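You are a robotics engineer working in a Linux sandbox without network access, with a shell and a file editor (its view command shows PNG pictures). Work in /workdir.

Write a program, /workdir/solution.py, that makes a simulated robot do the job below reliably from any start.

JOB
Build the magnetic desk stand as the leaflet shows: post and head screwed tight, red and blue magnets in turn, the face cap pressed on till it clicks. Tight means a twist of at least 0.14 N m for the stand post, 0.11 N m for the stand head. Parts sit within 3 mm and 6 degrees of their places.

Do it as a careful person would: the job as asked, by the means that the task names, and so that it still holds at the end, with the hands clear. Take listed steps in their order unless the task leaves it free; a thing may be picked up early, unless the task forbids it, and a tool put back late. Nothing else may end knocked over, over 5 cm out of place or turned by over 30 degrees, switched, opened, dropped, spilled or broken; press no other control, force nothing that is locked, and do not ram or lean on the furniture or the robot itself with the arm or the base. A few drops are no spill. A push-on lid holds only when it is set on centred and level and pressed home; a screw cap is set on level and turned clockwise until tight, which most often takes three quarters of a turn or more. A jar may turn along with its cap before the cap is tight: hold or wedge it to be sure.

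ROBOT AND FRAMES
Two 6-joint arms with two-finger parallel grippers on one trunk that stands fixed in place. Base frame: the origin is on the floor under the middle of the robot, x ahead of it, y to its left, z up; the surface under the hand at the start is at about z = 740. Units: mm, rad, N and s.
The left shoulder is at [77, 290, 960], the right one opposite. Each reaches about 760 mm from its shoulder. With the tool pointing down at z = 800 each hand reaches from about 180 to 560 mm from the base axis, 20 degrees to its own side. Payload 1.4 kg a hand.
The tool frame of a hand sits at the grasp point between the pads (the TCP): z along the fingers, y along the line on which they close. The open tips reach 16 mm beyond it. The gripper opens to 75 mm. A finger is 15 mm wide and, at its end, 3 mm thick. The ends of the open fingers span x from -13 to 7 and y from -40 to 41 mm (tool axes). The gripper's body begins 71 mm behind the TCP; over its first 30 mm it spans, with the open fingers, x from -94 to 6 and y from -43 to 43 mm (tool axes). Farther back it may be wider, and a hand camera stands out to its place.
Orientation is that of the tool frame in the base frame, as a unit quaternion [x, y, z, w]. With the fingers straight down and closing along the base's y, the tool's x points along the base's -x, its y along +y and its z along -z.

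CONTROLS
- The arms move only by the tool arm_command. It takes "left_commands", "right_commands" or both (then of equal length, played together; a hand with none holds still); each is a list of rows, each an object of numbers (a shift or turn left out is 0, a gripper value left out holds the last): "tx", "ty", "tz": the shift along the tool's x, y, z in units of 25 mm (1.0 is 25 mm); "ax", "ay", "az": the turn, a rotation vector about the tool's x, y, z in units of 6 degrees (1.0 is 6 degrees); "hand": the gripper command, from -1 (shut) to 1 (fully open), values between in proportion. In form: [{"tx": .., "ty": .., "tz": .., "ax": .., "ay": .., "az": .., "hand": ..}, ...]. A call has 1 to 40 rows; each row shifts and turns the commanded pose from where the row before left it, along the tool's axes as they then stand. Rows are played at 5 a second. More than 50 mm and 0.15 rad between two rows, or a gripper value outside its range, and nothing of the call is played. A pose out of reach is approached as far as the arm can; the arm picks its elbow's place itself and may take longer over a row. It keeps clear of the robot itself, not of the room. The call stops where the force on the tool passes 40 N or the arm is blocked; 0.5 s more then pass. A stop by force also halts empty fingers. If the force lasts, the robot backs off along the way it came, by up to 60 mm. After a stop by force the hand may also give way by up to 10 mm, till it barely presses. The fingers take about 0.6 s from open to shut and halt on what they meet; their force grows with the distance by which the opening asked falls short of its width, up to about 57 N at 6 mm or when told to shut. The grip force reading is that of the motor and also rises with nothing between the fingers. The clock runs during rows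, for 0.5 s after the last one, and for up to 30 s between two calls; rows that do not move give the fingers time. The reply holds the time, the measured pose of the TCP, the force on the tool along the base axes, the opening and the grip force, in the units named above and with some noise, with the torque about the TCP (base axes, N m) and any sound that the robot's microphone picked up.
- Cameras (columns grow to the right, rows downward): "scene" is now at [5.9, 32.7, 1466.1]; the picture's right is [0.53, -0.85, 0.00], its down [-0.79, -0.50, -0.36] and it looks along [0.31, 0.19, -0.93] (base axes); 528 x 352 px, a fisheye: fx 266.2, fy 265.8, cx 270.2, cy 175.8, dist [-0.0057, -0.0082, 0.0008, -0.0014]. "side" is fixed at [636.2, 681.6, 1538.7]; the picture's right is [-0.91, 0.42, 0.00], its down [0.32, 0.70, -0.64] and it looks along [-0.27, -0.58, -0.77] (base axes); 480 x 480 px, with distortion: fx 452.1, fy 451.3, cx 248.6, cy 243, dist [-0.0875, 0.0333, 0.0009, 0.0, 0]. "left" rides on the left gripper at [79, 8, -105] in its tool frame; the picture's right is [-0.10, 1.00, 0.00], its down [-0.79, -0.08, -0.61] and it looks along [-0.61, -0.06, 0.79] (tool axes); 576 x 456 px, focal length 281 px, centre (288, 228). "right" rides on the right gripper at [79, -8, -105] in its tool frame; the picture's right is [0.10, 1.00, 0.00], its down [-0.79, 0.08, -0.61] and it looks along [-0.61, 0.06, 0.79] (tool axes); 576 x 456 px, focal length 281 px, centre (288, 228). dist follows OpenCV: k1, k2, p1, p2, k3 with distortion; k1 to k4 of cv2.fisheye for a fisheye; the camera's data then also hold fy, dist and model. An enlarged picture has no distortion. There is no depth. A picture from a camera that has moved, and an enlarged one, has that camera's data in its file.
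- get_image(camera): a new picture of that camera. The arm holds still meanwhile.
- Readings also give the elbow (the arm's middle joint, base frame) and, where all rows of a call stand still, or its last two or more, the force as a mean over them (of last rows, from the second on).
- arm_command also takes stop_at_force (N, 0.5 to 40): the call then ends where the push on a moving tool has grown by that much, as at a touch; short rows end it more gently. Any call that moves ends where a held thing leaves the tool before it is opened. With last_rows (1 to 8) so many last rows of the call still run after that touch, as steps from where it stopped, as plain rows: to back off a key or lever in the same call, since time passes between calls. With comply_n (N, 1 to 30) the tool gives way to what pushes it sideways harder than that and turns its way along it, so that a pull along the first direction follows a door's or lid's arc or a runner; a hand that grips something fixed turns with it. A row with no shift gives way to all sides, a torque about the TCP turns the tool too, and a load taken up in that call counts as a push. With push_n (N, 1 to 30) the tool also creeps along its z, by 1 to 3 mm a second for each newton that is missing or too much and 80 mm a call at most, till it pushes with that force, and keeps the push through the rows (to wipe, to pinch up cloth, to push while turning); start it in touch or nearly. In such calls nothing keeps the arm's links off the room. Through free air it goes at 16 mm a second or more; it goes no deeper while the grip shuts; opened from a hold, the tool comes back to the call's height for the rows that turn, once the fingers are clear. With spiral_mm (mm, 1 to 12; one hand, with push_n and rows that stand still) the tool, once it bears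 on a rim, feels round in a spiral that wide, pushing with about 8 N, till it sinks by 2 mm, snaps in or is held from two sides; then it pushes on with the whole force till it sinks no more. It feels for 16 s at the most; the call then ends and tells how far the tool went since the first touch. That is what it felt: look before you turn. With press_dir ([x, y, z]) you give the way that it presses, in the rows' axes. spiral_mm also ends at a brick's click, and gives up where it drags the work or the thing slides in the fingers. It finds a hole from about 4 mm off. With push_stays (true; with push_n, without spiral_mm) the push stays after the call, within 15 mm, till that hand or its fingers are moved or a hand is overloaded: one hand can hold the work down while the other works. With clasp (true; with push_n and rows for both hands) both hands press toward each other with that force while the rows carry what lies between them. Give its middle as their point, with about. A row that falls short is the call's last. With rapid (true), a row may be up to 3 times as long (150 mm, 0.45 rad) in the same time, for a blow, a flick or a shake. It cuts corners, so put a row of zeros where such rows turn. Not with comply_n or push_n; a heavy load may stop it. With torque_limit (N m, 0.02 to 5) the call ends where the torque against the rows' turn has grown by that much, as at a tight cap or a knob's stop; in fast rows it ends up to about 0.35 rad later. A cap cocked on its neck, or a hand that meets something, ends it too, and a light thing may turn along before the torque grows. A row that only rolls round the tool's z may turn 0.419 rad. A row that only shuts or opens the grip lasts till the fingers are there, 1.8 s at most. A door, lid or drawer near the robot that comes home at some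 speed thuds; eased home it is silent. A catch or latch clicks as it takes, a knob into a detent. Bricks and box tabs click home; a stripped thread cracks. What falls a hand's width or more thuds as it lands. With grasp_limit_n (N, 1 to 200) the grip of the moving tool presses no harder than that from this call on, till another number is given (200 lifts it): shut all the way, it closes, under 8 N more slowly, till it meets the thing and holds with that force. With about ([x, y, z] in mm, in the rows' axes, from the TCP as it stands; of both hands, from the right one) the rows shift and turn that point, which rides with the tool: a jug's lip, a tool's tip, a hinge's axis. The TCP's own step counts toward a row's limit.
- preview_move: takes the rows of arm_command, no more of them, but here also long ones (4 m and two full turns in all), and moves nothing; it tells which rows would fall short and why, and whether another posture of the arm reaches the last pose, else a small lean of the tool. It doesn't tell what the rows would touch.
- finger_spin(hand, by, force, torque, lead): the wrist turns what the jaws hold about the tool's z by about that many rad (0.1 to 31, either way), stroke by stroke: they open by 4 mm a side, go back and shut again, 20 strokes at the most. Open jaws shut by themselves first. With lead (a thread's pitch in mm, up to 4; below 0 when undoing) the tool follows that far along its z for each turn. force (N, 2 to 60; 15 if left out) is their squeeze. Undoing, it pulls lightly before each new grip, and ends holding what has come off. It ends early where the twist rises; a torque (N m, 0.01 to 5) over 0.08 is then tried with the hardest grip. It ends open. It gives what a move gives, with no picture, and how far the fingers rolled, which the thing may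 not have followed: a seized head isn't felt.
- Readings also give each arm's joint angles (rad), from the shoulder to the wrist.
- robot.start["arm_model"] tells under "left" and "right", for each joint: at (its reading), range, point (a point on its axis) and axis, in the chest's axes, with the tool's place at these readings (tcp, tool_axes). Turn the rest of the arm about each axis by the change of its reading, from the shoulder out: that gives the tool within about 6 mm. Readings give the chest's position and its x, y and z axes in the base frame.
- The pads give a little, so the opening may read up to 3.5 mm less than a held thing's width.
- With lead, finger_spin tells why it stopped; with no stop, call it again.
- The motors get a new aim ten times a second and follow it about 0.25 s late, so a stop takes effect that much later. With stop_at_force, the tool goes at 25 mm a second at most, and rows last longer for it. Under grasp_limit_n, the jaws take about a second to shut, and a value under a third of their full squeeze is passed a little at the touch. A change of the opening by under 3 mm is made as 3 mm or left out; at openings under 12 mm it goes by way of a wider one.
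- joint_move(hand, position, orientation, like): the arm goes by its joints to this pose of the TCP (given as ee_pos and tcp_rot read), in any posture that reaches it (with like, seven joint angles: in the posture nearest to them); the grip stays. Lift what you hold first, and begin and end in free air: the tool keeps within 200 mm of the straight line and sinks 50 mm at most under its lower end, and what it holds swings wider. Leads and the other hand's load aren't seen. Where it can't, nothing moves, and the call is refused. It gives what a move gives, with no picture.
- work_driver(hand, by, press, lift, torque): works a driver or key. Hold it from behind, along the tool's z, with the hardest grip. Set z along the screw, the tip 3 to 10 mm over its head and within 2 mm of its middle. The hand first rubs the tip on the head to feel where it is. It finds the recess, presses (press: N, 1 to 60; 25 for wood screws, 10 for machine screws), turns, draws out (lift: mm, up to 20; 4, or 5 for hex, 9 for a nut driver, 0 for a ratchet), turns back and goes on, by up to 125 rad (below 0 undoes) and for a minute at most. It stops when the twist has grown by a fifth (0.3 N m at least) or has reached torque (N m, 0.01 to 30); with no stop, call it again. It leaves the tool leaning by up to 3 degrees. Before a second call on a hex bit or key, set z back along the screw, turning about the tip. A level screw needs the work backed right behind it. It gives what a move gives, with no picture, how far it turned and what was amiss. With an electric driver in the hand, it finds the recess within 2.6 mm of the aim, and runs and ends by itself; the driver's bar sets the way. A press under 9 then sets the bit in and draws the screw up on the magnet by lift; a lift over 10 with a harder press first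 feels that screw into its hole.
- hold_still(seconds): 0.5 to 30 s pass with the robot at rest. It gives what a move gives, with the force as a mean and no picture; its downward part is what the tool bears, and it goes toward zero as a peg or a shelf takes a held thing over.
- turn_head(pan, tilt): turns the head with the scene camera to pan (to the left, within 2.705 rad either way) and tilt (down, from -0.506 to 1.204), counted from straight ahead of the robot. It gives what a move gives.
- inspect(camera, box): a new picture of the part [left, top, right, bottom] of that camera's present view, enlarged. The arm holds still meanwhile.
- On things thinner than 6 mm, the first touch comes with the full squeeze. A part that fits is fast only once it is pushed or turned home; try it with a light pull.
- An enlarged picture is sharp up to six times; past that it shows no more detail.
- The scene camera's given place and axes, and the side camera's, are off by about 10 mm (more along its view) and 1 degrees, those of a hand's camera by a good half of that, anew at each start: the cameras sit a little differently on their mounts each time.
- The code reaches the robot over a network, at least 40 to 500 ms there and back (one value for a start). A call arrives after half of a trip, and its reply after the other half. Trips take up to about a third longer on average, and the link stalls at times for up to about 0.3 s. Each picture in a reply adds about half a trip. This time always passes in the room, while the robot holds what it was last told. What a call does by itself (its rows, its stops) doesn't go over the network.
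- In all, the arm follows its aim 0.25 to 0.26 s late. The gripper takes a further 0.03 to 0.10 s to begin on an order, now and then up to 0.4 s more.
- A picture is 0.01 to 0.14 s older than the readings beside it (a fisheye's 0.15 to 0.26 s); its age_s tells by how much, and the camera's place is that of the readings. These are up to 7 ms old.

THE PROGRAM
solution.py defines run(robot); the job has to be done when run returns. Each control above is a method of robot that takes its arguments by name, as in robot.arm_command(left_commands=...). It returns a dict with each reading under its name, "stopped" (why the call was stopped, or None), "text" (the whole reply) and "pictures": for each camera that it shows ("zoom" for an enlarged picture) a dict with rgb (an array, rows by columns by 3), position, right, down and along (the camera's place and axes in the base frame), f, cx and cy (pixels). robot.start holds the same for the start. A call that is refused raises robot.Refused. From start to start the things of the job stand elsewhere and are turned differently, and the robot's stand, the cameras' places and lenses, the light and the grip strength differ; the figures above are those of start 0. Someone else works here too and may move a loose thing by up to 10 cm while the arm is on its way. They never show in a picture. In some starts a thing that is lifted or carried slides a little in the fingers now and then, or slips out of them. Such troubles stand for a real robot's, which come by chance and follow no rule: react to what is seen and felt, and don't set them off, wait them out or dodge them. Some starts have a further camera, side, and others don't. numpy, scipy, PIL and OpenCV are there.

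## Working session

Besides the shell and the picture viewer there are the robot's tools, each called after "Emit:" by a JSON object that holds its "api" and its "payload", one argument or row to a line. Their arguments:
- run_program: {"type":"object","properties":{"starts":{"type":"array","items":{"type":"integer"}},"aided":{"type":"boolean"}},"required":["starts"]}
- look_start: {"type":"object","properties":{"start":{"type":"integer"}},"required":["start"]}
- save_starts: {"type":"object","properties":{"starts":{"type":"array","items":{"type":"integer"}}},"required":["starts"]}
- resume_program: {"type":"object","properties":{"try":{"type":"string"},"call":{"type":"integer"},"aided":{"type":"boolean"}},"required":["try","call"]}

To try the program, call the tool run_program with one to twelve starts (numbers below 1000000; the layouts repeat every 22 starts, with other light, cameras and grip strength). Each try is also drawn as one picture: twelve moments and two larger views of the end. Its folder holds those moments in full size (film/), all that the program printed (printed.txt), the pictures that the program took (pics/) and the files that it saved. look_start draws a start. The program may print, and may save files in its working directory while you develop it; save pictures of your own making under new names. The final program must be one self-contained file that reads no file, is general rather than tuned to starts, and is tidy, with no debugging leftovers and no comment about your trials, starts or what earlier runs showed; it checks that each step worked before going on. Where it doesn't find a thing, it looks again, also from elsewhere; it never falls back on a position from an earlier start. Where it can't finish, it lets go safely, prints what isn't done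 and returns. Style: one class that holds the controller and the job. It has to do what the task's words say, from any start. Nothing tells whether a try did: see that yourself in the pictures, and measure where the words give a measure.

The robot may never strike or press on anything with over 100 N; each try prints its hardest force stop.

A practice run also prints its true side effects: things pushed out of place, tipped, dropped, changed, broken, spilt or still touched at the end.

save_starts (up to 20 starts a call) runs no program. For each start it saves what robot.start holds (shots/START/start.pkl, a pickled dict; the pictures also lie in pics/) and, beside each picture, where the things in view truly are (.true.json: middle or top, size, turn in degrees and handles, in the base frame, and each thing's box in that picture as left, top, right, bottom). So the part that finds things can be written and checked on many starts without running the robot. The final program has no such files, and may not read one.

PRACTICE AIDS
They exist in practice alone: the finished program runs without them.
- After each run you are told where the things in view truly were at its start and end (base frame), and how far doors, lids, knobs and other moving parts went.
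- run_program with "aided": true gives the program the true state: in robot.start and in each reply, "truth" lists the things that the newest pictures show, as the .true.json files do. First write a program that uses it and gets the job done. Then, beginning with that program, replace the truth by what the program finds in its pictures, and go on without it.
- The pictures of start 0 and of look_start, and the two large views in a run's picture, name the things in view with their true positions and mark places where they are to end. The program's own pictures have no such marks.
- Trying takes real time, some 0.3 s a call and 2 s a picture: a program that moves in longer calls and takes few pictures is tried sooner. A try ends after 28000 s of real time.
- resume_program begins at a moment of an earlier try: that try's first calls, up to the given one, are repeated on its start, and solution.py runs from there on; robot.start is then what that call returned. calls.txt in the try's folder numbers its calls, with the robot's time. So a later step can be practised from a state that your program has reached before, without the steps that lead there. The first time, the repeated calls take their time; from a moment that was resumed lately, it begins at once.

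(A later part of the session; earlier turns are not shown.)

View /workdir/v/m.png

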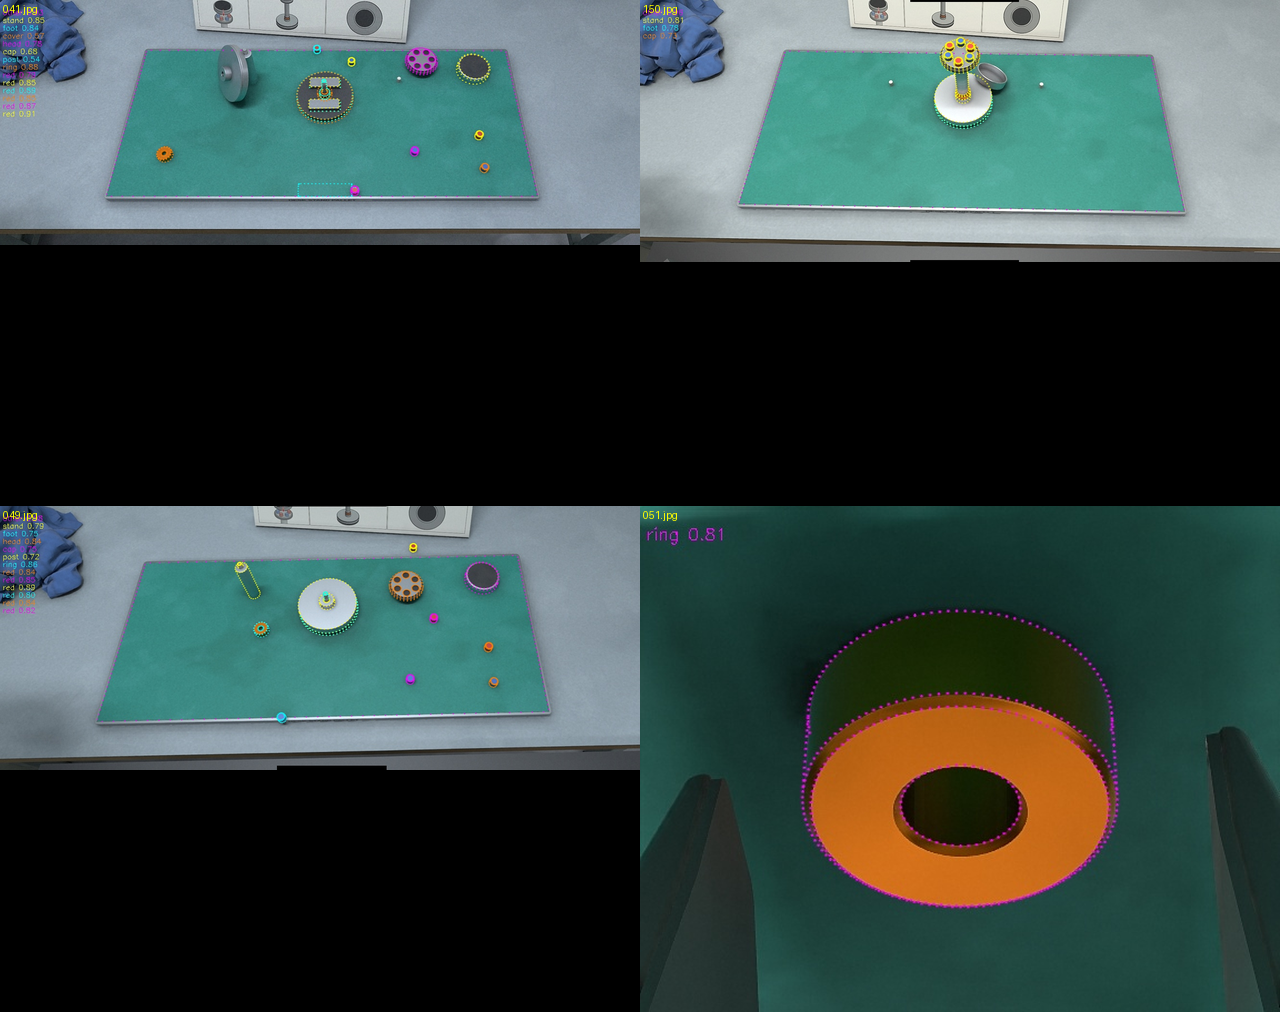

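```bash
cd /workdir && wc -l src/*.py dev/*.py && cat build.sh && cat src/00_head.py src/10_geom.py src/15_parts.py
```

```text
    86 src/00_head.py
   335 src/10_geom.py
   137 src/15_parts.py
    95 src/20_arm.py
    98 src/25_find.py
   384 src/30_ctrl.py
   172 src/40_survey.py
   331 src/50_pick.py
   142 src/60_screw.py
    71 src/70_job.py
     4 src/90_run.py
   117 dev/base.py
    25 dev/kin.py
    19 dev/mini.py
    24 dev/t1.py
    26 dev/t10.py
    14 dev/t11.py
    18 dev/t2.py
    12 dev/t3.py
     9 dev/t4.py
    15 dev/t5.py
    22 dev/t6.py
    56 dev/t7.py
     6 dev/t8.py
    17 dev/t9.py
    23 dev/t_survey.py
  2258 total
#!/bin/bash
# usage: build.sh [dev tail file]; without one builds the final program
cd /workdir
if [ -n "$1" ]; then cat src/[0-8]*.py "$@" > solution.py; else cat src/*.py > solution.py; fi
python3 -m py_compile solution.py
"""Builds the magnetic desk stand with two soft arms, steered by their hand cameras."""
import collections
import contextlib
import functools
import itertools
import math

import cv2
import numpy as np
from scipy.optimize import least_squares
from scipy.spatial import ConvexHull
from scipy.spatial.transform import Rotation

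Trouble = RuntimeError      # a step did not work out

DEG = math.pi / 180
UP = np.array([0.0, 0.0, 1.0])

# The arm (mm, rad). Joints: base, shoulder, elbow, wrist pitch, wrist swing, roll.
SIDE = {"left": 1, "right": -1}
UPPER_ARM, FOREARM, WRIST, TOOL = 264.0, (245.0, 60.0), 73.6, np.array([44.0, 0.0, 166.75])
ROW_UNITS = np.array([25.0] * 3 + [6 * DEG] * 3)
ROW_GRAIN = np.array([0.1] * 3 + [0.01 * DEG] * 3)                  # to which the robot rounds each row
JOINT_LOW = np.array([-2.0, -1.0, 0.45, -1.5, -1.45, -2.03])
JOINT_HIGH = np.array([2.0, 1.9, 2.75, 1.5, 1.45, 2.03])
DEAD_BAND = np.array([0.25, 1.27, 0.97, 0.72, 0.74, 0.78]) * DEG    # how far friction keeps a joint behind its aim
DROOP = np.array([0, 0.27, 0.22, 0, 0, 0]) * DEG                    # how far weight pulls it past its aim
SCATTER = np.array([0.2, 0.4, 0.45, 0.4, 0.2, 0.25]) * DEG          # how much the place where it sticks varies
AIM_DOUBT = np.diag(np.r_[2, 2, 2, np.array([0.3] * 3 + [0.1] * 6) * DEG] ** 2)
KICK = np.array([1.0, 1.9, 2.0, 1.3, 1.1, 1.3]) * DEG               # the shortest pulse of the aim that moves it
KICK_GAIN = np.array([0.4, 0.8, 0.8, 0.42, 0.32, 0.35])
ALL_JOINTS = np.ones(6, bool)
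ELBOW_STILL = np.array([1, 1, 0, 1, 1, 1], bool)
WRIST_JOINTS = np.array([0, 0, 0, 1, 1, 1], bool)
SHOULDER = np.array([0, 1, 0, 0, 0, 0], bool)
LIFTING_JOINTS = np.array([0, 1, 1, 0, 0, 0], bool)
STIFFNESS = np.array([80.0, 80.0, 80.0, 10.0, 10.0, 10.0])        # N m / rad
ARM_SPREAD = np.r_[12, 12, 7, np.array([0.8, 0.8, 2, 3, 3, 4, 3, 4, 0.7, 0.7, 0.7]) * DEG,
                   2.5, 1.5, 2.5, np.array([0.6, 0.6, 0.6]) * DEG]

SIGHTING = (0.8, 0.8, 0.5, 0.15, 0.15, 0.2)                          # what play in the joints adds (mm, degrees)
EDGE_WEIGHT = 0.25        # worth of one edge point, in 1 / px^2

# The bench (mm).
TABLE, MAT = 740.0, 752.0
PALLET = (150.0, 350.0)   # half sizes
REGION = (250, 470, 0)    # half sizes of where parts are looked for, about a point 35 mm behind the pallet's middle
PEGS = ((75, 135, 0), (75, -135, 0))
STOCK = {"foot": 1, "cover": 1, "head": 1, "cap": 1, "ballast": 2, "post": 1, "ring": 1, "red": 3, "blue": 3}
DECKS = {"foot": (50, 8.2), "cover": (50, 13), "head": (29.5, 23)}   # what can carry a thing: its radius and height

# Colours in Lab: the hues (degrees) between which each lies, and its least chroma.
COLOURS = {"mat": (160, 215, 13), "red": (5, 45, 26), "ring": (48, 95, 30), "blue": (262, 305, 20)}

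# The share of a part's edges that shows it for sure from afar, and the least that will do from near by.
CLEAR_SHARE = {"foot": 0.65, "cover": 0.58, "head": 0.65, "cap": 0.62, "ballast": 0.85, "post": 0.55}
LEAST_SHARE = {**dict.fromkeys(STOCK, 0.4), "cover": 0.35, "post": 0.2}     # the post's sides mirror the mat

# How a part is held: its width, the heights over its bottom of the fingertips and of the middle of what they can
# hold, the play on each side, and the squeeze (N).
Grip = collections.namedtuple("Grip", "width height middle play squeeze")
GRIPS = {"ballast": Grip(54, 6, 7.4, 7, 40), "cover": Grip(25, 15.5, 19, 8, 40), "ring": Grip(24, 2.5, 5, 7, 30),
         "post": Grip(20, 45, 50, 8, 40), "head": Grip(59, 9, 16.7, 7, 40), "red": Grip(12, 6.5, 6, 5, 25),
         "blue": Grip(12, 6.5, 6, 5, 25), "cap": Grip(59, 4, 7, 7, 25)}

# What is screwed: the fingertips' height on it, its height on its guide when home, and the twist (N m) it needs.
Screw = collections.namedtuple("Screw", "height home twist")
SCREWS = {"post": Screw(45, 44.3, 0.14), "head": Screw(6, 84.3, 0.11)}
CAP_TOP = 16.0

LEANS = {"red": (0, 12, 24), "blue": (0, 12, 24), "ring": (0, 15, 30, 45), "ballast": (0, 15, 30)}   # rights itself from
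TIPS = np.array([1.5, 0, 14])   # the point between the fingertips, in the tool frame

# A way to move a part from its pose: the hand, the tool's pose on the part, where it is let go and where it then rests.
Way = collections.namedtuple("Way", "cost part pose hand hold goal rest", defaults=[None] * 5)
AWKWARD = 45

# The order of the leaflet: each part's kind, the part that guides it, and the height over that part's bottom at which
# it comes to rest. Over that rest: where it is clear of all, where it is lined up, where it meets its guide, and
# where it is past the last edge on which it could catch.
Step = collections.namedtuple("Step", "kind guide height clear hover entry inside")
STEPS = ([Step("ballast", "foot", 3.6, 9, 10, 4.4, 2.1)] * 2 +
         [Step("cover", "foot", 9.4, 47, 41, 35, 20), Step("ring", "foot", 34.3, 22, 26, 20, 6.5),
          Step("post", "foot", 50, 6, 11, 5, 2.7), Step("head", "post", 90, 6, 11, 5, 2.7)] +
         [Step("red", "head", 19, 12, 10, 4, 2.6)] * 3 + [Step("blue", "head", 19, 12, 10, 4, 2.6)] * 3 +
         [Step("cap", "head", 21, 10, 14, 2.5, 1.0)])

# ---------------------------------------------------------------- geometry

def unit(v):
    v = np.asarray(v, float)
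    return v / (np.linalg.norm(v, axis=-1, keepdims=True) + 1e-12)


def limited(v, most):
    return unit(v) * min(np.linalg.norm(v), most)


def rot_x(a):
    c, s = math.cos(a), math.sin(a)
    return np.array([[1, 0, 0], [0, c, -s], [0, s, c]])


def rot_y(a):
    c, s = math.cos(a), math.sin(a)
    return np.array([[c, 0, s], [0, 1, 0], [-s, 0, c]])


def rot_z(a):
    c, s = math.cos(a), math.sin(a)
    return np.array([[c, -s, 0], [s, c, 0], [0, 0, 1]])


def rot_exp(w):
    return cv2.Rodrigues(np.asarray(w, float).reshape(3, 1))[0]


def rot_log(R):
    axis = np.array([R[2, 1] - R[1, 2], R[0, 2] - R[2, 0], R[1, 0] - R[0, 1]]) / 2
    sine = math.sqrt(axis @ axis)
    cosine = (R[0, 0] + R[1, 1] + R[2, 2] - 1) / 2
    if cosine < -0.99:
        return Rotation.from_matrix(R).as_rotvec()
    return axis * (math.atan2(sine, cosine) / sine if sine > 1e-12 else 1.0)


def rot_between(a, b):
    """The shortest turn that takes direction a to direction b."""
    a, b = unit(a), unit(b)
    axis = np.cross(a, b)
    return rot_exp(unit(axis) * math.atan2(np.linalg.norm(axis), a @ b))


def frame(p=(0, 0, 0), R=None):
    T = np.eye(4)
    T[:3, 3] = p
    if R is not None:
        T[:3, :3] = R
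    return T


def inverse(T):
    return frame(-T[:3, :3].T @ T[:3, 3], T[:3, :3].T)


def apply(T, points):
    return np.asarray(points, float) @ T[:3, :3].T + T[:3, 3]


def nudged(T, xi):
    """T shifted by xi[:3] and turned by xi[3:], both along its own axes."""
    return T @ frame(xi[:3], rot_exp(xi[3:]))


def offset(A, B):
    """The xi with nudged(A, xi) == B."""
    D = inverse(A) @ B
    return np.r_[D[:3, 3], rot_log(D[:3, :3])]


def shifted(T, d):
    return frame(T[:3, 3] + d, T[:3, :3])


def turned(T, R, about):
    return frame(about + R @ (T[:3, 3] - about), R @ T[:3, :3])


def heading(v):
    return math.atan2(v[1], v[0])


def wrap(a, period=2 * math.pi):
    return (a + period / 2) % period - period / 2


def tilt_of(T):
    return math.acos(min(1.0, max(-1.0, T[2, 2])))


# ---------------------------------------------------------------- shapes and their edges

def prism(r, z0, z1, x=0.0, y=0.0):
    """An upright cylinder as half-spaces n.p <= d."""
    a = np.arange(24) * math.pi / 12
    n = np.c_[np.cos(a), np.sin(a), 0 * a]
    return np.r_[np.c_[n, 0.985 * r - 0.1 + n @ (x, y, 0)], [[0, 0, 1, z1 - 0.1], [0, 0, -1, -z0 - 0.1]]]


def hull(points):
    planes = np.unique(ConvexHull(points).equations.round(6), axis=0)
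    return planes * (1, 1, 1, -1)


def corners(lo, hi):
    return np.array(list(itertools.product(*zip(lo, hi))), float)


def rectangle(a, b, z, x=0.0):
    c = [(x - a, -b, z), (x + a, -b, z), (x + a, b, z), (x - a, b, z)]
    return [(c[i], c[(i + 1) % 4]) for i in range(4)]


def placed(solids, T):
    out = []
    for s in solids:
        n = s[:, :3] @ T[:3, :3].T
        out.append(np.c_[n, s[:, 3] + n @ T[:3, 3]])
    return out


def joined(pieces):
    """One shape of several, each given with its pose."""
    return dict(pieces=pieces, exact=True, solids=[s for piece, T in pieces for s in placed(piece["solids"], T)])


def hidden(points, eye, solids):
    """Which points have one of the convex solids between them and the eye."""
    out = np.zeros(len(points), bool)
    for s in solids:
        room = s[:, 3] - points @ s[:, :3].T
        rate = (eye - points) @ s[:, :3].T
        t = room / np.where(np.abs(rate) < 1e-9, 1e-9, rate)
        enter = np.maximum(np.where(rate < 0, t, -np.inf).max(1), 0)
        leave = np.minimum(np.where(rate >= 0, t, np.inf).min(1), 1)
        out |= leave > enter
    return out


def outline(shape, eye, step):
    """Points and tangents of a shape's edges as seen from eye (all in the shape's axes)."""
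    points, tangents = [], []
    for piece, T in shape.get("pieces", ()):
        own_points, own_tangents = outline(piece, apply(inverse(T), eye), step)
        points.append(apply(T, own_points))
        tangents.append(own_tangents @ T[:3, :3].T)
    for x, y, z, r, half in shape.get("circles", ()):
        n = int(np.clip(2 * math.pi * r / step, 16, 120))
        a = heading(eye) + (np.arange(n) + 0.5) * 2 * math.pi / n
        a = a[half * (np.cos(a - heading(eye)) - r / math.hypot(eye[0], eye[1], 1)) >= 0]
        points.append(np.c_[x + r * np.cos(a), y + r * np.sin(a), z + 0 * a])
        tangents.append(np.c_[-np.sin(a), np.cos(a), 0 * a])
    lines = list(shape.get("lines", ()))
    for r, z0, z1 in shape.get("walls", ()):
        far = math.hypot(eye[0], eye[1])
        if far > 1.2 * r:
            for side in (-1, 1):
                a = heading(eye) + side * math.acos(r / far)
                lines.append(((r * math.cos(a), r * math.sin(a), z0), (r * math.cos(a), r * math.sin(a), z1)))
    for a, b in lines:
        a, b = np.array(a, float), np.array(b, float)
        n = int(np.clip(np.linalg.norm(b - a) / step, 2, 40))
        points.append(a + np.outer((np.arange(n) + 0.5) / n, b - a))
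        tangents.append(np.tile(unit(b - a), (n, 1)))
    return np.vstack(points), np.vstack(tangents)


def project(view, points):
    q = (np.asarray(points, float) - view["pose"][:3, 3]) @ view["pose"][:3, :3]
    return q[..., :2] / np.maximum(q[..., 2:], 1e-3) * view["f"] + view["centre"]


def sight(view, pixels):
    """Unit rays through pixels, in the base frame."""
    d = (np.asarray(pixels, float) - view["centre"]) / view["f"]
    return unit(np.concatenate([d, np.ones(d.shape[:-1] + (1,))], -1) @ view["pose"][:3, :3].T)


def on_level(view, pixels, z):
    eye, d = view["pose"][:3, 3], sight(view, pixels)
    return eye + d * ((z - eye[2]) / np.minimum(d[..., 2:], -1e-3))


def make_view(picture, pose):
    lab = cv2.cvtColor(picture["rgb"].astype(np.float32) / 255, cv2.COLOR_RGB2Lab)
    lab = cv2.GaussianBlur(lab, (0, 0), 0.9)
    grain = float(np.median(np.linalg.norm(lab[:, 2:] - lab[:, :-2], axis=2))) / 2
    return {"rgb": picture["rgb"], "lab": lab, "grain": max(grain, 0.12), "pose": pose, "f": picture["f"],
            "centre": np.array([picture["cx"], picture["cy"]]) - 0.5, "screens": []}


def seen_edges(view, shape, T, spacing=5.0):
    """The edge points of a shape at pose T that the view should show, with their normals in the picture."""
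    eye = view["pose"][:3, 3]
    own_eye = apply(inverse(T), eye)
    points, tangents = outline(shape, own_eye, spacing * np.linalg.norm(own_eye) / view["f"])
    world = apply(T, points)
    px = project(view, world)
    along = project(view, apply(T, points + 0.1 * tangents)) - px
    height, width = view["lab"].shape[:2]
    keep = (px > 4).all(1) & (px < (width - 5, height - 5)).all(1)
    keep &= ~hidden(points, own_eye, shape.get("solids", ())) & ~hidden(world, eye, view["screens"])
    along = unit(along[keep])
    return points[keep], px[keep], np.c_[-along[:, 1], along[:, 0]]


def probe_edges(view, px, normals, reach):
    """For each point, the step along its normal to the likeliest edge, and how clear that edge is (0 to 1)."""
    s = np.arange(-math.ceil(reach) - 2, math.ceil(reach) + 3, dtype=np.float32)
    along = np.c_[normals[:, 1], -normals[:, 0]]
    profile = 0
    for side in (-1.5, 0, 1.5):
        grid = ((px + side * along)[:, None] + normals[:, None] * s[:, None]).astype(np.float32)
        profile = profile + cv2.remap(view["lab"], grid, None, cv2.INTER_LINEAR, borderMode=cv2.BORDER_REPLICATE)
    slope = np.linalg.norm(profile[:, 2:] - profile[:, :-2], axis=2) / 6
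    before, mid, after = slope[:, :-2], slope[:, 1:-1], slope[:, 2:]
    peak = (mid >= before) & (mid > after)
    at = s[2:-2] + 0.5 * (before - after) / np.minimum(before - 2 * mid + after, -1e-6) * peak
    clear = peak * mid ** 2 / (mid ** 2 + (4 * view["grain"]) ** 2)
    best = np.argmax(clear * mid ** 0.3 * np.exp(-(at / reach) ** 2), axis=1)
    rows = np.arange(len(px))
    return at[rows, best], clear[rows, best]


def edge_rates(view, T, points, normals):
    """Where a shape's points show, and how far they move along their normals as the shape is nudged."""
    C = inverse(view["pose"]) @ T
    q = apply(C, points)
    flat = q[:, :2] / q[:, 2:]
    push = np.c_[normals, -(normals * flat).sum(1)] * view["f"] / q[:, 2:] @ C[:3, :3]
    return flat * view["f"] + view["centre"], np.c_[push, np.cross(points, push)]


def fit_shape(view, shape, T, prior, reaches=(10, 6, 4, 2.5, 2)):
    """Pull a shape's edges onto the picture's edges.

    prior is (pose, information) about the shape's own axes. Returns the pose, the information that the picture
    alone gives, and the share of the edges that were found. Rounded edges make a part look a little larger or
    smaller, and so nearer or farther, than it is; the fit allows for that."""
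    depth = np.r_[(T[:3, 3] - view["pose"][:3, 3]) @ T[:3, :3], 0, 0, 0] * (0.003 if shape.get("exact") else 0.01)
    loose = loosened(prior[1], np.outer(depth, depth))
    for reach in reaches:
        points, px, normals = seen_edges(view, shape, T)
        if len(points) < 12:
            return T, np.zeros((6, 6)), 0.0
        step, clear = probe_edges(view, px, normals, reach)
        goal = px + normals * step[:, None]
        for _ in range(3):
            px, J = edge_rates(view, T, points, normals)
            miss = ((goal - px) * normals).sum(1)
            weight = clear / (1 + (miss / (0.3 * reach)) ** 2) ** 2 * EDGE_WEIGHT
            info = J.T @ (J * weight[:, None])
            T = nudged(T, np.linalg.solve(info + loose, J.T @ (weight * miss) + loose @ offset(T, prior[0])))
    share = float(np.sum(clear * np.exp(-(miss / 1.5) ** 2))) / max(len(miss), 24)
    return nudged(T, depth * (depth @ loose @ offset(T, prior[0]))), loosened(info, np.outer(depth, depth)), share


def loosened(info, variance):
    return np.linalg.inv(np.linalg.inv(info + spread(*[300] * 6)) + variance)


def grown(image, radius):
    return cv2.dilate(image, cv2.getStructuringElement(cv2.MORPH_ELLIPSE, (2 * int(radius) + 1,) * 2))


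def edge_maps(view, slack):
    """For 12 directions, how clear an edge across that direction lies within slack pixels."""
    if "edges" not in view:
        gx, gy = (cv2.Sobel(view["lab"], cv2.CV_32F, i, 1 - i, scale=1 / 8) for i in (1, 0))
        xx, xy, yy = (gx * gx).sum(2), (gx * gy).sum(2), (gy * gy).sum(2)
        view["edges"] = []
        for a in np.arange(12) * math.pi / 12:
            c, s = math.cos(a), math.sin(a)
            across = np.maximum(c * c * xx + 2 * c * s * xy + s * s * yy, 0)
            power = np.maximum(np.sqrt(across) - 2 * np.sqrt(np.maximum(xx + yy - across, 0)), 0)
            power = cv2.GaussianBlur(power, (0, 0), 1.0) ** 2
            view["edges"].append(power / (power + (3 * view["grain"]) ** 2))
    if view.get("slack") != slack:
        view["slack"] = slack
        view["maps"] = np.stack([cv2.GaussianBlur(grown(m, slack), (0, 0), 0.5 * slack) for m in view["edges"]])
    return view["maps"]


def best_shifts(view, maps, shape, poses, shifts, apart, count):
    """Try each pose at each shift; returns for each pose the best few (score, pose, shift), apart pixels apart."""
    height, width = maps.shape[1:]
    found = []
    for T in poses:
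        points, _, normals = seen_edges(view, shape, T, spacing=9.0)
        if len(points) < 8:
            continue
        pick = np.linspace(0, len(points) - 1, min(len(points), 70)).astype(int)
        bins = np.round(np.arctan2(normals[pick, 1], normals[pick, 0]) * 12 / math.pi).astype(int) % 12
        px = np.round(project(view, apply(T, points[pick]) + shifts[:, None])).astype(int)
        score = maps[bins, px[..., 1].clip(0, height - 1), px[..., 0].clip(0, width - 1)].mean(1)
        middle = px.mean(1)
        for _ in range(count):
            i = int(np.argmax(score))
            found.append((score[i], T, shifts[i]))
            score[np.linalg.norm(middle - middle[i], axis=1) < apart] = -1
    return found


def scan_shape(view, shape, poses, shifts, slack, count):
    """The best few (pose, shift) of all poses at all shifts."""
    found = best_shifts(view, edge_maps(view, slack), shape, poses, shifts, 3 * slack, count)
    return [(T, shift) for _, T, shift in sorted(found, key=lambda f: -f[0])[:count]]


def find_shape(view, shape, poses, doubt, info, deep=0, slack=None):
    """Search for a shape within doubt mm of some poses, across the line of sight, and fit it with info as prior."""
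    to_it = poses[0][:3, 3] - view["pose"][:3, 3]
    pixel = np.linalg.norm(to_it) / view["f"]
    slack = slack or int(np.clip(doubt / pixel / 20, 3, 7))
    shifts = lattice((doubt, doubt, deep), (slack * pixel, slack * pixel, max(deep / 2, 1))) @ rot_between(UP, -to_it).T
    guesses = [(poses[0], np.zeros(3))] + scan_shape(view, shape, poses, shifts, slack, 4)
    reaches = (3 * slack, 2 * slack, min(5, 2 * slack), min(3.5, 2 * slack), 2.5, 2)
    return max((fit_shape(view, shape, shifted(T, shift), (T, info), reaches) for T, shift in guesses),
               key=lambda fit: fit[2] * len(seen_edges(view, shape, fit[0])[0]) ** 0.5)


def spread(*sigmas):
    """An information matrix from six spreads: three in mm, three in degrees."""
    return np.diag(np.r_[sigmas[:3], np.radians(sigmas[3:])] ** -2.0)


def lattice(half, step):
    """Shifts on a grid of the given half-widths and steps along x, y and z."""
    axes = [np.arange(-int(h / s), int(h / s) + 1) * s for h, s in zip(half, np.broadcast_to(step, 3))]
    return np.stack(np.meshgrid(*axes), -1).reshape(-1, 3)


# ---------------------------------------------------------------- the parts and the gripper

def turned_shape(rims, walls, body, near=(), far=(), holes=(), lines=(), exact=False):
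    """A round part: its rims (z, r), some of which show only on the near or the far side, the walls whose
    sides show (r, z0, z1), its bulk (r, z0, z1) and its holes (x, y, z, r)."""
    circles = [(0, 0, z, r, half) for half, group in ((0, rims), (1, near), (-1, far)) for z, r in group]
    return dict(circles=circles + [(*hole, 0) for hole in holes], walls=walls, lines=lines, exact=exact,
                solids=[prism(*b) for b in body])


POCKETS = [(18.12 * math.cos(a), 18.12 * math.sin(a)) for a in np.arange(6) * math.pi / 3]
MAGNET = turned_shape([(12, 5.2), (11.15, 6), (0.75, 6), (0, 5.2)], [(6, 1, 11)], [(6, 0.9, 11), (5, 0, 12)])
SHAPES = {
    "foot": turned_shape([(8.2, 50), (0, 50), (18.2, 8.9), (8.2, 8.9), (54.3, 3)], [(4, 18, 52), (8.9, 8, 18)],
                         [(50, 0, 8), (8.9, 8, 18), (4, 18, 52.5)],
                         lines=rectangle(10.75, 27.75, 8.2, 23) + rectangle(10.75, 27.75, 8.2, -23), exact=True),
    "ballast": dict(lines=rectangle(9.5, 26.7, 14.9) + rectangle(9.8, 26.8, 0.4),
                    solids=[hull(corners((-9.7, -26.7, 0), (9.7, 26.7, 14.3)))]),
    "cover": turned_shape([(0, 50), (24.6, 12.5), (13, 12.5), (24.6, 5.1)], [(12.5, 13, 24)],
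                          [(50, 0.2, 10), (48.8, 9, 12.6), (12.3, 12, 24.3)], near=[(13, 48.8)], far=[(12.65, 49.45)]),
    "ring": turned_shape([(10, 11.33), (9.33, 12), (0.67, 12), (9.33, 4.57)], [(12, 1, 9)], [(12, 0.7, 9.3)]),
    "post": turned_shape([(84.3, 9.8), (0, 10), (94.6, 3)], [(10, 0, 83), (4, 85, 92)],
                         [(10, 0.2, 83.8), (3.9, 83, 93.3)]),
    "head": turned_shape([(23, 26.5), (19.05, 29.5), (19.05, 26.5), (14.45, 29.5), (0, 10)], [],
                         [(26.5, 19.3, 22.9), (29.5, 14.7, 18.8), (10, 0, 15)],
                         holes=[(x, y, 23, 6.48) for x, y in POCKETS], exact=True),
    "red": MAGNET,
    "blue": MAGNET,
    "cap": turned_shape([(0, 29.5)], [(29.5, 0, 13)], [(29.5, 0.2, 13), (26.5, 0, 15.7)],
                        near=[(12, 29.5), (14.9, 26.8)], far=[(16, 26.8), (14.7, 29.4)]),
}
MAT_SHAPE = dict(lines=rectangle(PALLET[0] - 4, PALLET[1] - 4, 0), exact=True)
LEAFLET = dict(lines=[((0, -210, 3), (0, 210, 3))] + [((0, y, 3), (45, y, 65)) for y in (-210, 210)])
LEAFLET_BULK = np.array([(x, y, z) for y in (-215, 215) for x, z in ((-4, 0), (-4, 5), (185, 270), (250, 0))], float)


def finger_point(width, side, x, z, depth=1.0):
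    """A point of a finger in the tool frame; depth runs from its pad (0) to its back (1)."""
    thickness = 2.9 + 0.178 * (16 - z) + 0.25 * min(max(-14 - z, 0), 35)
    return x, side * (width / 2 + depth * thickness), z


def finger_back(z):
    return -4 - 0.886 * (16 - z)


def finger_shape(width):
    """The edges of both fingertips that the hand's camera sees against the mat."""
    lines = []
    for side in (-1, 1):
        ends = (((7, 15.3, 1), (7, -12, 1)), ((7, 16.25, 0.27), (7, 16.25, 0.9)), ((7, 16, 0), (-4, 16, 0)),
                ((-4, 16, 0), (finger_back(0), 0, 0)))
        lines += [[finger_point(width, side, *end) for end in pair] for pair in ends]
    return dict(lines=lines, exact=True)


def finger_solids(width):
    return [hull([finger_point(width - 0.6, side, x, z, depth) for z in zs for x in (7.3, finger_back(z) - 0.3)
                  for depth in (0, 1.2)]) for side in (-1, 1) for zs in ((16.5, -14), (-14, -71))]


@functools.lru_cache(maxsize=None)
def gripper_balls(width):
    """Balls (x, y, z, r) in the tool frame that cover the fingers, the gripper's body and its camera."""
    balls = []
    for z, step, r in [(z, 3, 0) for z in (16, 13, 10, 7, 4)] + [(z, 7, 1) for z in (0, -6, -12, -20)] + \
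                      [(z, 14, 4) for z in (-32, -45, -58)]:
        for x in np.linspace(7, finger_back(z), int((7 - finger_back(z)) / step) + 2):
            balls += [(*finger_point(width, side, x, z, depth), r) for side in (-1, 1) for depth in (0, 1)]
    balls += [(*p, 12) for p in lattice((45, 36, 18), 18 - 1e-6) + (-42, 0, -99)]
    balls += [(-97, y, -72, 12) for y in (-30, -10, 10, 30)]
    balls += [(x, y, z, 16) for x, z in ((82, -108), (55, -116), (28, -120), (0, -124)) for y in (-8, 8)]
    balls += [(-TOOL[0], 0, z, 33) for z in (-120, -145, -170, -195)]
    return np.array(balls)


@functools.lru_cache(maxsize=None)
def part_balls(kind):
    points, _ = outline(SHAPES[kind], np.array([500.0, 0, 0]), 8)
    return np.c_[points, np.zeros(len(points))]


def moved_balls(T, balls):
    return np.c_[apply(T, balls[:, :3]), balls[:, 3]]


def gaps(balls, solids):
    """The least room between some balls and each of some convex solids; above 30 mm it is only an estimate."""
    points = np.ascontiguousarray(balls[:, :3].T)
    low, high = (balls[:, :3] - balls[:, 3:]).min(0), (balls[:, :3] + balls[:, 3:]).max(0)
    rough = [(s[:, :3] @ (low + high) / 2 - np.abs(s[:, :3]) @ (high - low) / 2 - s[:, 3]).max() for s in solids]
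    return np.array([far if far > 30 else ((s[:, :3] @ points - s[:, 3:]).max(0) - balls[:, 3]).min()
                     for s, far in zip(solids, rough)])


def clearance(balls, solids):
    return gaps(balls, solids).min(initial=1e3)


def part_points(kind, T):
    return apply(T, part_balls(kind)[:, :3])


def span_of(kind):
    return part_balls(kind)[:, :2].max()


def grip_pose(kind, yaw, pitch, height=None):
    """Where the tool holds a part, in the part's axes."""
    R, height = tool_axes(yaw, pitch), GRIPS[kind].height if height is None else height
    lowest = min((R @ (x, 0, 16))[2] for x in (-4, 7))
    x, y, _ = R @ (1.5 + 3.5 * pitch, 0, 16)
    ahead = (GRIPS[kind].middle - height - 2) * math.tan(pitch - 20 * DEG) if kind == "head" else 0
    return frame(rot_z(yaw) @ (ahead, 0, height - lowest) - (x, y, 0), R)


def tipped(kind, pose, yaw, lean):
    """A part standing at pose, tipped over its lower edge about the line on which a grip at yaw closes."""
    edge = rot_z(yaw) @ (np.sign(lean) * part_balls(kind)[:, 0].max(), 0, 0)
    return pose @ turned(np.eye(4), rot_z(yaw) @ rot_y(lean) @ rot_z(-yaw), edge)


def namings(kind, pose):
    """A part that looks the same upside down has two poses. Returns those that are not head down."""
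    poses = [pose]
    if kind in ("ballast", "ring", "red", "blue"):
        poses.append(turned(pose, rot_exp(pose[:3, 1] * math.pi), middle_of(kind, pose)))
    return [T for T in poses if T[2, 2] > -0.5]


def like(kind, pose, old):
    """Of the poses that describe the same lie of a part, the one nearest to old."""
    pose = max(namings(kind, pose) or [pose], key=lambda T: T[:3, 2] @ old[:3, 2])
    period = {"ballast": math.pi, "head": math.pi / 3}.get(kind, 1e-6)
    turn = heading((pose[:3, :3].T @ rot_between(old[:3, 2], pose[:3, 2]) @ old[:3, :3])[:, 0])
    return pose @ frame(R=rot_z(turn - wrap(turn, period)))
```

```bash
cd /workdir && cat src/20_arm.py src/25_find.py
```

```text
# ---------------------------------------------------------------- the arm

PLATFORM = hull(corners((-165, -480, 795), (160, 480, 859)))
BODY = [hull(corners((-300, -700, 0), (172, 700, 865))), prism(80, 0, 1005, 51, 300), prism(80, 0, 1005, 51, -300)]


def arm_base(hand):
    return np.array([60.0, 300.0 * SIDE[hand], 960.0])


def chain(hand, a):
    """The tool pose and the six joint axes (points, directions) at joint angles a."""
    base = arm_base(hand)
    R0 = rot_z(a[0])
    shoulder = base + 20 * R0[:, 0]
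    elbow = shoulder + R0 @ rot_y(a[1]) @ (0, 0, UPPER_ARM)
    wrist = elbow + R0 @ rot_y(a[1] + a[2]) @ (-FOREARM[1], 0, FOREARM[0])
    R3 = R0 @ rot_y(a[1] + a[2] + a[3])
    knuckle = wrist + WRIST * R3[:, 2]
    R = R3 @ rot_x(-a[4]) @ rot_z(a[5])
    points = np.array([base, shoulder, elbow, wrist, knuckle, knuckle])
    axes = np.array([R0[:, 2], R0[:, 1], R0[:, 1], R0[:, 1], -R3[:, 0], R[:, 2]])
    return frame(knuckle + R @ TOOL, R), points, axes


def forward(hand, a):
    return chain(hand, a)[0]


def jacobian(hand, a, point=None):
    """How a point on the tool shifts (mm) and the tool turns (rad) with each joint."""
    T, points, axes = chain(hand, a)
    return np.r_[np.cross(axes, (T[:3, 3] if point is None else point) - points).T, axes.T]


def backward(hand, T):
    """The joint angles for tool pose T; where the arm is too short, they stretch it."""
    R = T[:3, :3]
    w = T[:3, 3] - R @ TOOL - arm_base(hand)
    a0 = heading(w)
    local = rot_z(-a0) @ R
    a4 = math.asin(np.clip(local[1, 2], -1, 1))
    pitch = math.atan2(local[0, 2], local[2, 2]) % (2 * math.pi)
    a5 = heading((rot_y(pitch) @ rot_x(-a4)).T @ local[:, 0])
    out = math.hypot(w[0], w[1]) - 20 - WRIST * math.sin(pitch)
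    up = w[2] - WRIST * math.cos(pitch)
    fore = math.hypot(*FOREARM)
    c = (out * out + up * up - UPPER_ARM ** 2 - fore ** 2) / (2 * UPPER_ARM * fore)
    c = min(max(c, -1.0), 1.0)
    bend = math.acos(c)
    a1 = math.atan2(out, up) - math.atan2(fore * math.sin(bend), UPPER_ARM + fore * c)
    a2 = bend + math.atan2(FOREARM[1], FOREARM[0])
    return np.array([a0, a1, a2, pitch - a1 - a2, a4, a5])


def levers(a):
    """How far out the wrist is from the shoulder, the elbow and the wrist's pitch joint."""
    forearm = FOREARM[0] * math.sin(a[1] + a[2]) - FOREARM[1] * math.cos(a[1] + a[2])
    return np.cumsum([WRIST * math.sin(a[1] + a[2] + a[3]), forearm, UPPER_ARM * math.sin(a[1])])[::-1]


def sag(a, x):
    """How far the arm's own weight bends each joint beyond its reading."""
    return np.r_[0, x[11:14] * levers(a) / 500, 0, 0]


def burden(a):
    """By what factor the arm's own weight changes each joint's friction."""
    return np.r_[1, 0.24 + abs(levers(a)[0]) / 500, 1, 1, 1, 1]


def arm_balls(hand, a, width):
    """Balls in the tool frame that cover the gripper, the wrist and the forearm."""
    T, points, axes = chain(hand, a)
    balls = [(*(points[4] + out * axes[4]), 36) for out in (45, 72)]
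    balls += [(*p, 42) for p in np.linspace(points[3], points[2], 6)]
    return np.r_[gripper_balls(round(width)), moved_balls(inverse(T), np.array(balls))]


def body_room(hand, a, width):
    """The room between the gripper and the robot's own body, of which the robot keeps it clear."""
    return clearance(moved_balls(forward(hand, a), gripper_balls(round(width))), BODY)


def true_pose(hand, a, x):
    """The tool pose at read angles a, given the arm's errors x: base, joint zeros, sag and hand."""
    T = forward(hand, a + x[5:11] + sag(a, x))
    return nudged(shifted(turned(T, rot_exp((x[3], x[4], 0)), arm_base(hand)), x[:3]), x[14:20])


def tool_axes(yaw, pitch):
    """The tool with its pads closing level, facing along yaw, its tips leaning forward by pitch."""
    return rot_z(yaw) @ np.diag([-1.0, 1.0, -1.0]) @ rot_y(-pitch)


# ---------------------------------------------------------------- finding things in a wide view

def resting(kind, R):
    """The pose of a part turned by R that lies on the plane z = 0 with its middle over the origin."""
    points = part_balls(kind)[:, :3]
    x, y, _ = R @ (0, 0, points[:, 2].max() / 2)
    return frame((-x, -y, -(points @ R.T)[:, 2].min()), R)


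@functools.lru_cache(maxsize=None)
def rests(kind):
    """The poses in which a part may lie: the upright ones, and those on its side or askew."""
    def around(count, degrees, tilt=0.0, spin=0):
        return [resting(kind, rot_z(k * degrees / count * DEG) @ rot_y(tilt * DEG) @ rot_z(spin * DEG))
                for k in range(count)]

    upright = around(*{"foot": (12, 180), "ballast": (18, 180), "head": (4, 60)}.get(kind, (1, 0)))
    if kind == "head":
        return upright, around(12, 360, 36.5) + around(12, 360, 36.5, 30) + around(6, 360, 16) + around(6, 360, 16, 30)
    askew = {"foot": (0, 0), "ballast": (18, 180, 90), "post": (48, 360, 90), "cover": (8, 360, 14), "cap": (8, 360, 16)}
    return upright, around(*askew.get(kind, (9, 180, 90)))


def middle_of(kind, T):
    return apply(T, (0, 0, part_balls(kind)[:, 2].max() / 2))


def colour_mask(view, colour):
    low, high, least = COLOURS[colour]
    a, b = view["lab"][..., 1], view["lab"][..., 2]
    hue = np.degrees(np.arctan2(b, a))
    return (((hue - low) % 360 < high - low) & (np.hypot(a, b) > least)).astype(np.uint8)


def silhouette(view, points):
    mask = np.zeros(view["lab"].shape[:2], np.uint8)
    return cv2.fillConvexPoly(mask, cv2.convexHull(project(view, points).clip(-1e4, 1e4).astype(np.int32)), 1)


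def blurred(mask, sigma):
    return cv2.GaussianBlur(mask.astype(np.float32), (0, 0), sigma)


def patches(mask, pixel):
    """Where a colour covers more than a few small parts could."""
    return grown((blurred(mask, 22 / pixel) > 0.22).astype(np.uint8), 14 / pixel)


def colour_spots(mask, radius):
    """The middles of round patches of about that radius (px), the fullest first."""
    fill = blurred(mask, 0.6 * radius)
    spots = []
    while fill.max() > 0.35 and len(spots) < 12:
        spots.append(cv2.minMaxLoc(fill)[3])
        cv2.circle(fill, spots[-1], int(1.75 * radius), 0, -1)
    return spots


def mat_outline(view):
    """The green mat's pose, roughly, from its patch of colour."""
    _, labels, stats, _ = cv2.connectedComponentsWithStats(colour_mask(view, "mat"))
    if len(stats) < 2:
        raise Trouble("the pallet is not seen")
    mask = labels == 1 + np.argmax(stats[1:, cv2.CC_STAT_AREA])
    rim = cv2.convexHull(np.argwhere(mask)[:, ::-1])[:, 0]
    middle, size, degrees = cv2.minAreaRect(on_level(view, rim, MAT)[:, :2].astype(np.float32))
    if np.abs(np.sort(size) / 2 / PALLET - 1).max() > 0.2:
        raise Trouble("the pallet is not seen")
    return frame((*middle, MAT), rot_z(wrap((degrees + 90 * (size[0] > size[1])) * DEG, math.pi))), mask


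def unbent(picture, pose):
    """A fisheye picture as a plain view."""
    height, width = picture["rgb"].shape[:2]
    lens = np.array([[picture["f"], 0, picture["cx"]], [0, picture.get("fy", picture["f"]), picture["cy"]], [0, 0, 1]])
    plain = np.array([[picture["f"], 0, width], [0, picture["f"], height], [0, 0, 1]])
    grid = cv2.fisheye.initUndistortRectifyMap(lens, np.array(picture["dist"], float), np.eye(3), plain,
                                               (2 * width, 2 * height), cv2.CV_32FC1)
    rgb = cv2.remap(picture["rgb"], *grid, cv2.INTER_LINEAR)
    return make_view({"rgb": rgb, "f": picture["f"], "cx": width, "cy": height}, pose), np.dstack(grid)


def stitched(pictures, pose, points):
    """Enlarged pictures from one standpoint, joined into one view that shows the points."""
    f = 1.15 * np.linalg.norm(points.mean(0) - pose[:3, 3])
    px = project({"pose": pose, "f": f, "centre": np.zeros(2)}, points)
    centre, size = -px.min(0), tuple(np.ptp(px, axis=0).astype(int))
    total, weight = 0, 1e-6
    for picture in pictures:
        scale = f / picture["f"]
        shift = centre - 0.5 - scale * (np.array([picture["cx"], picture["cy"]]) - 0.5)
        warp = np.c_[scale * np.eye(2), shift]
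        inside = np.pad(np.ones(np.subtract(picture["rgb"].shape[:2], 4), np.uint8), 2)
        share = cv2.warpAffine(cv2.distanceTransform(inside, cv2.DIST_C, 3), warp, size)[..., None] ** 2
        total = total + share * cv2.warpAffine(picture["rgb"], warp, size, flags=cv2.INTER_CUBIC)
        weight = weight + share
    return make_view({"rgb": (total / weight).round().astype(np.uint8), "f": f, "cx": centre[0], "cy": centre[1]}, pose)
```

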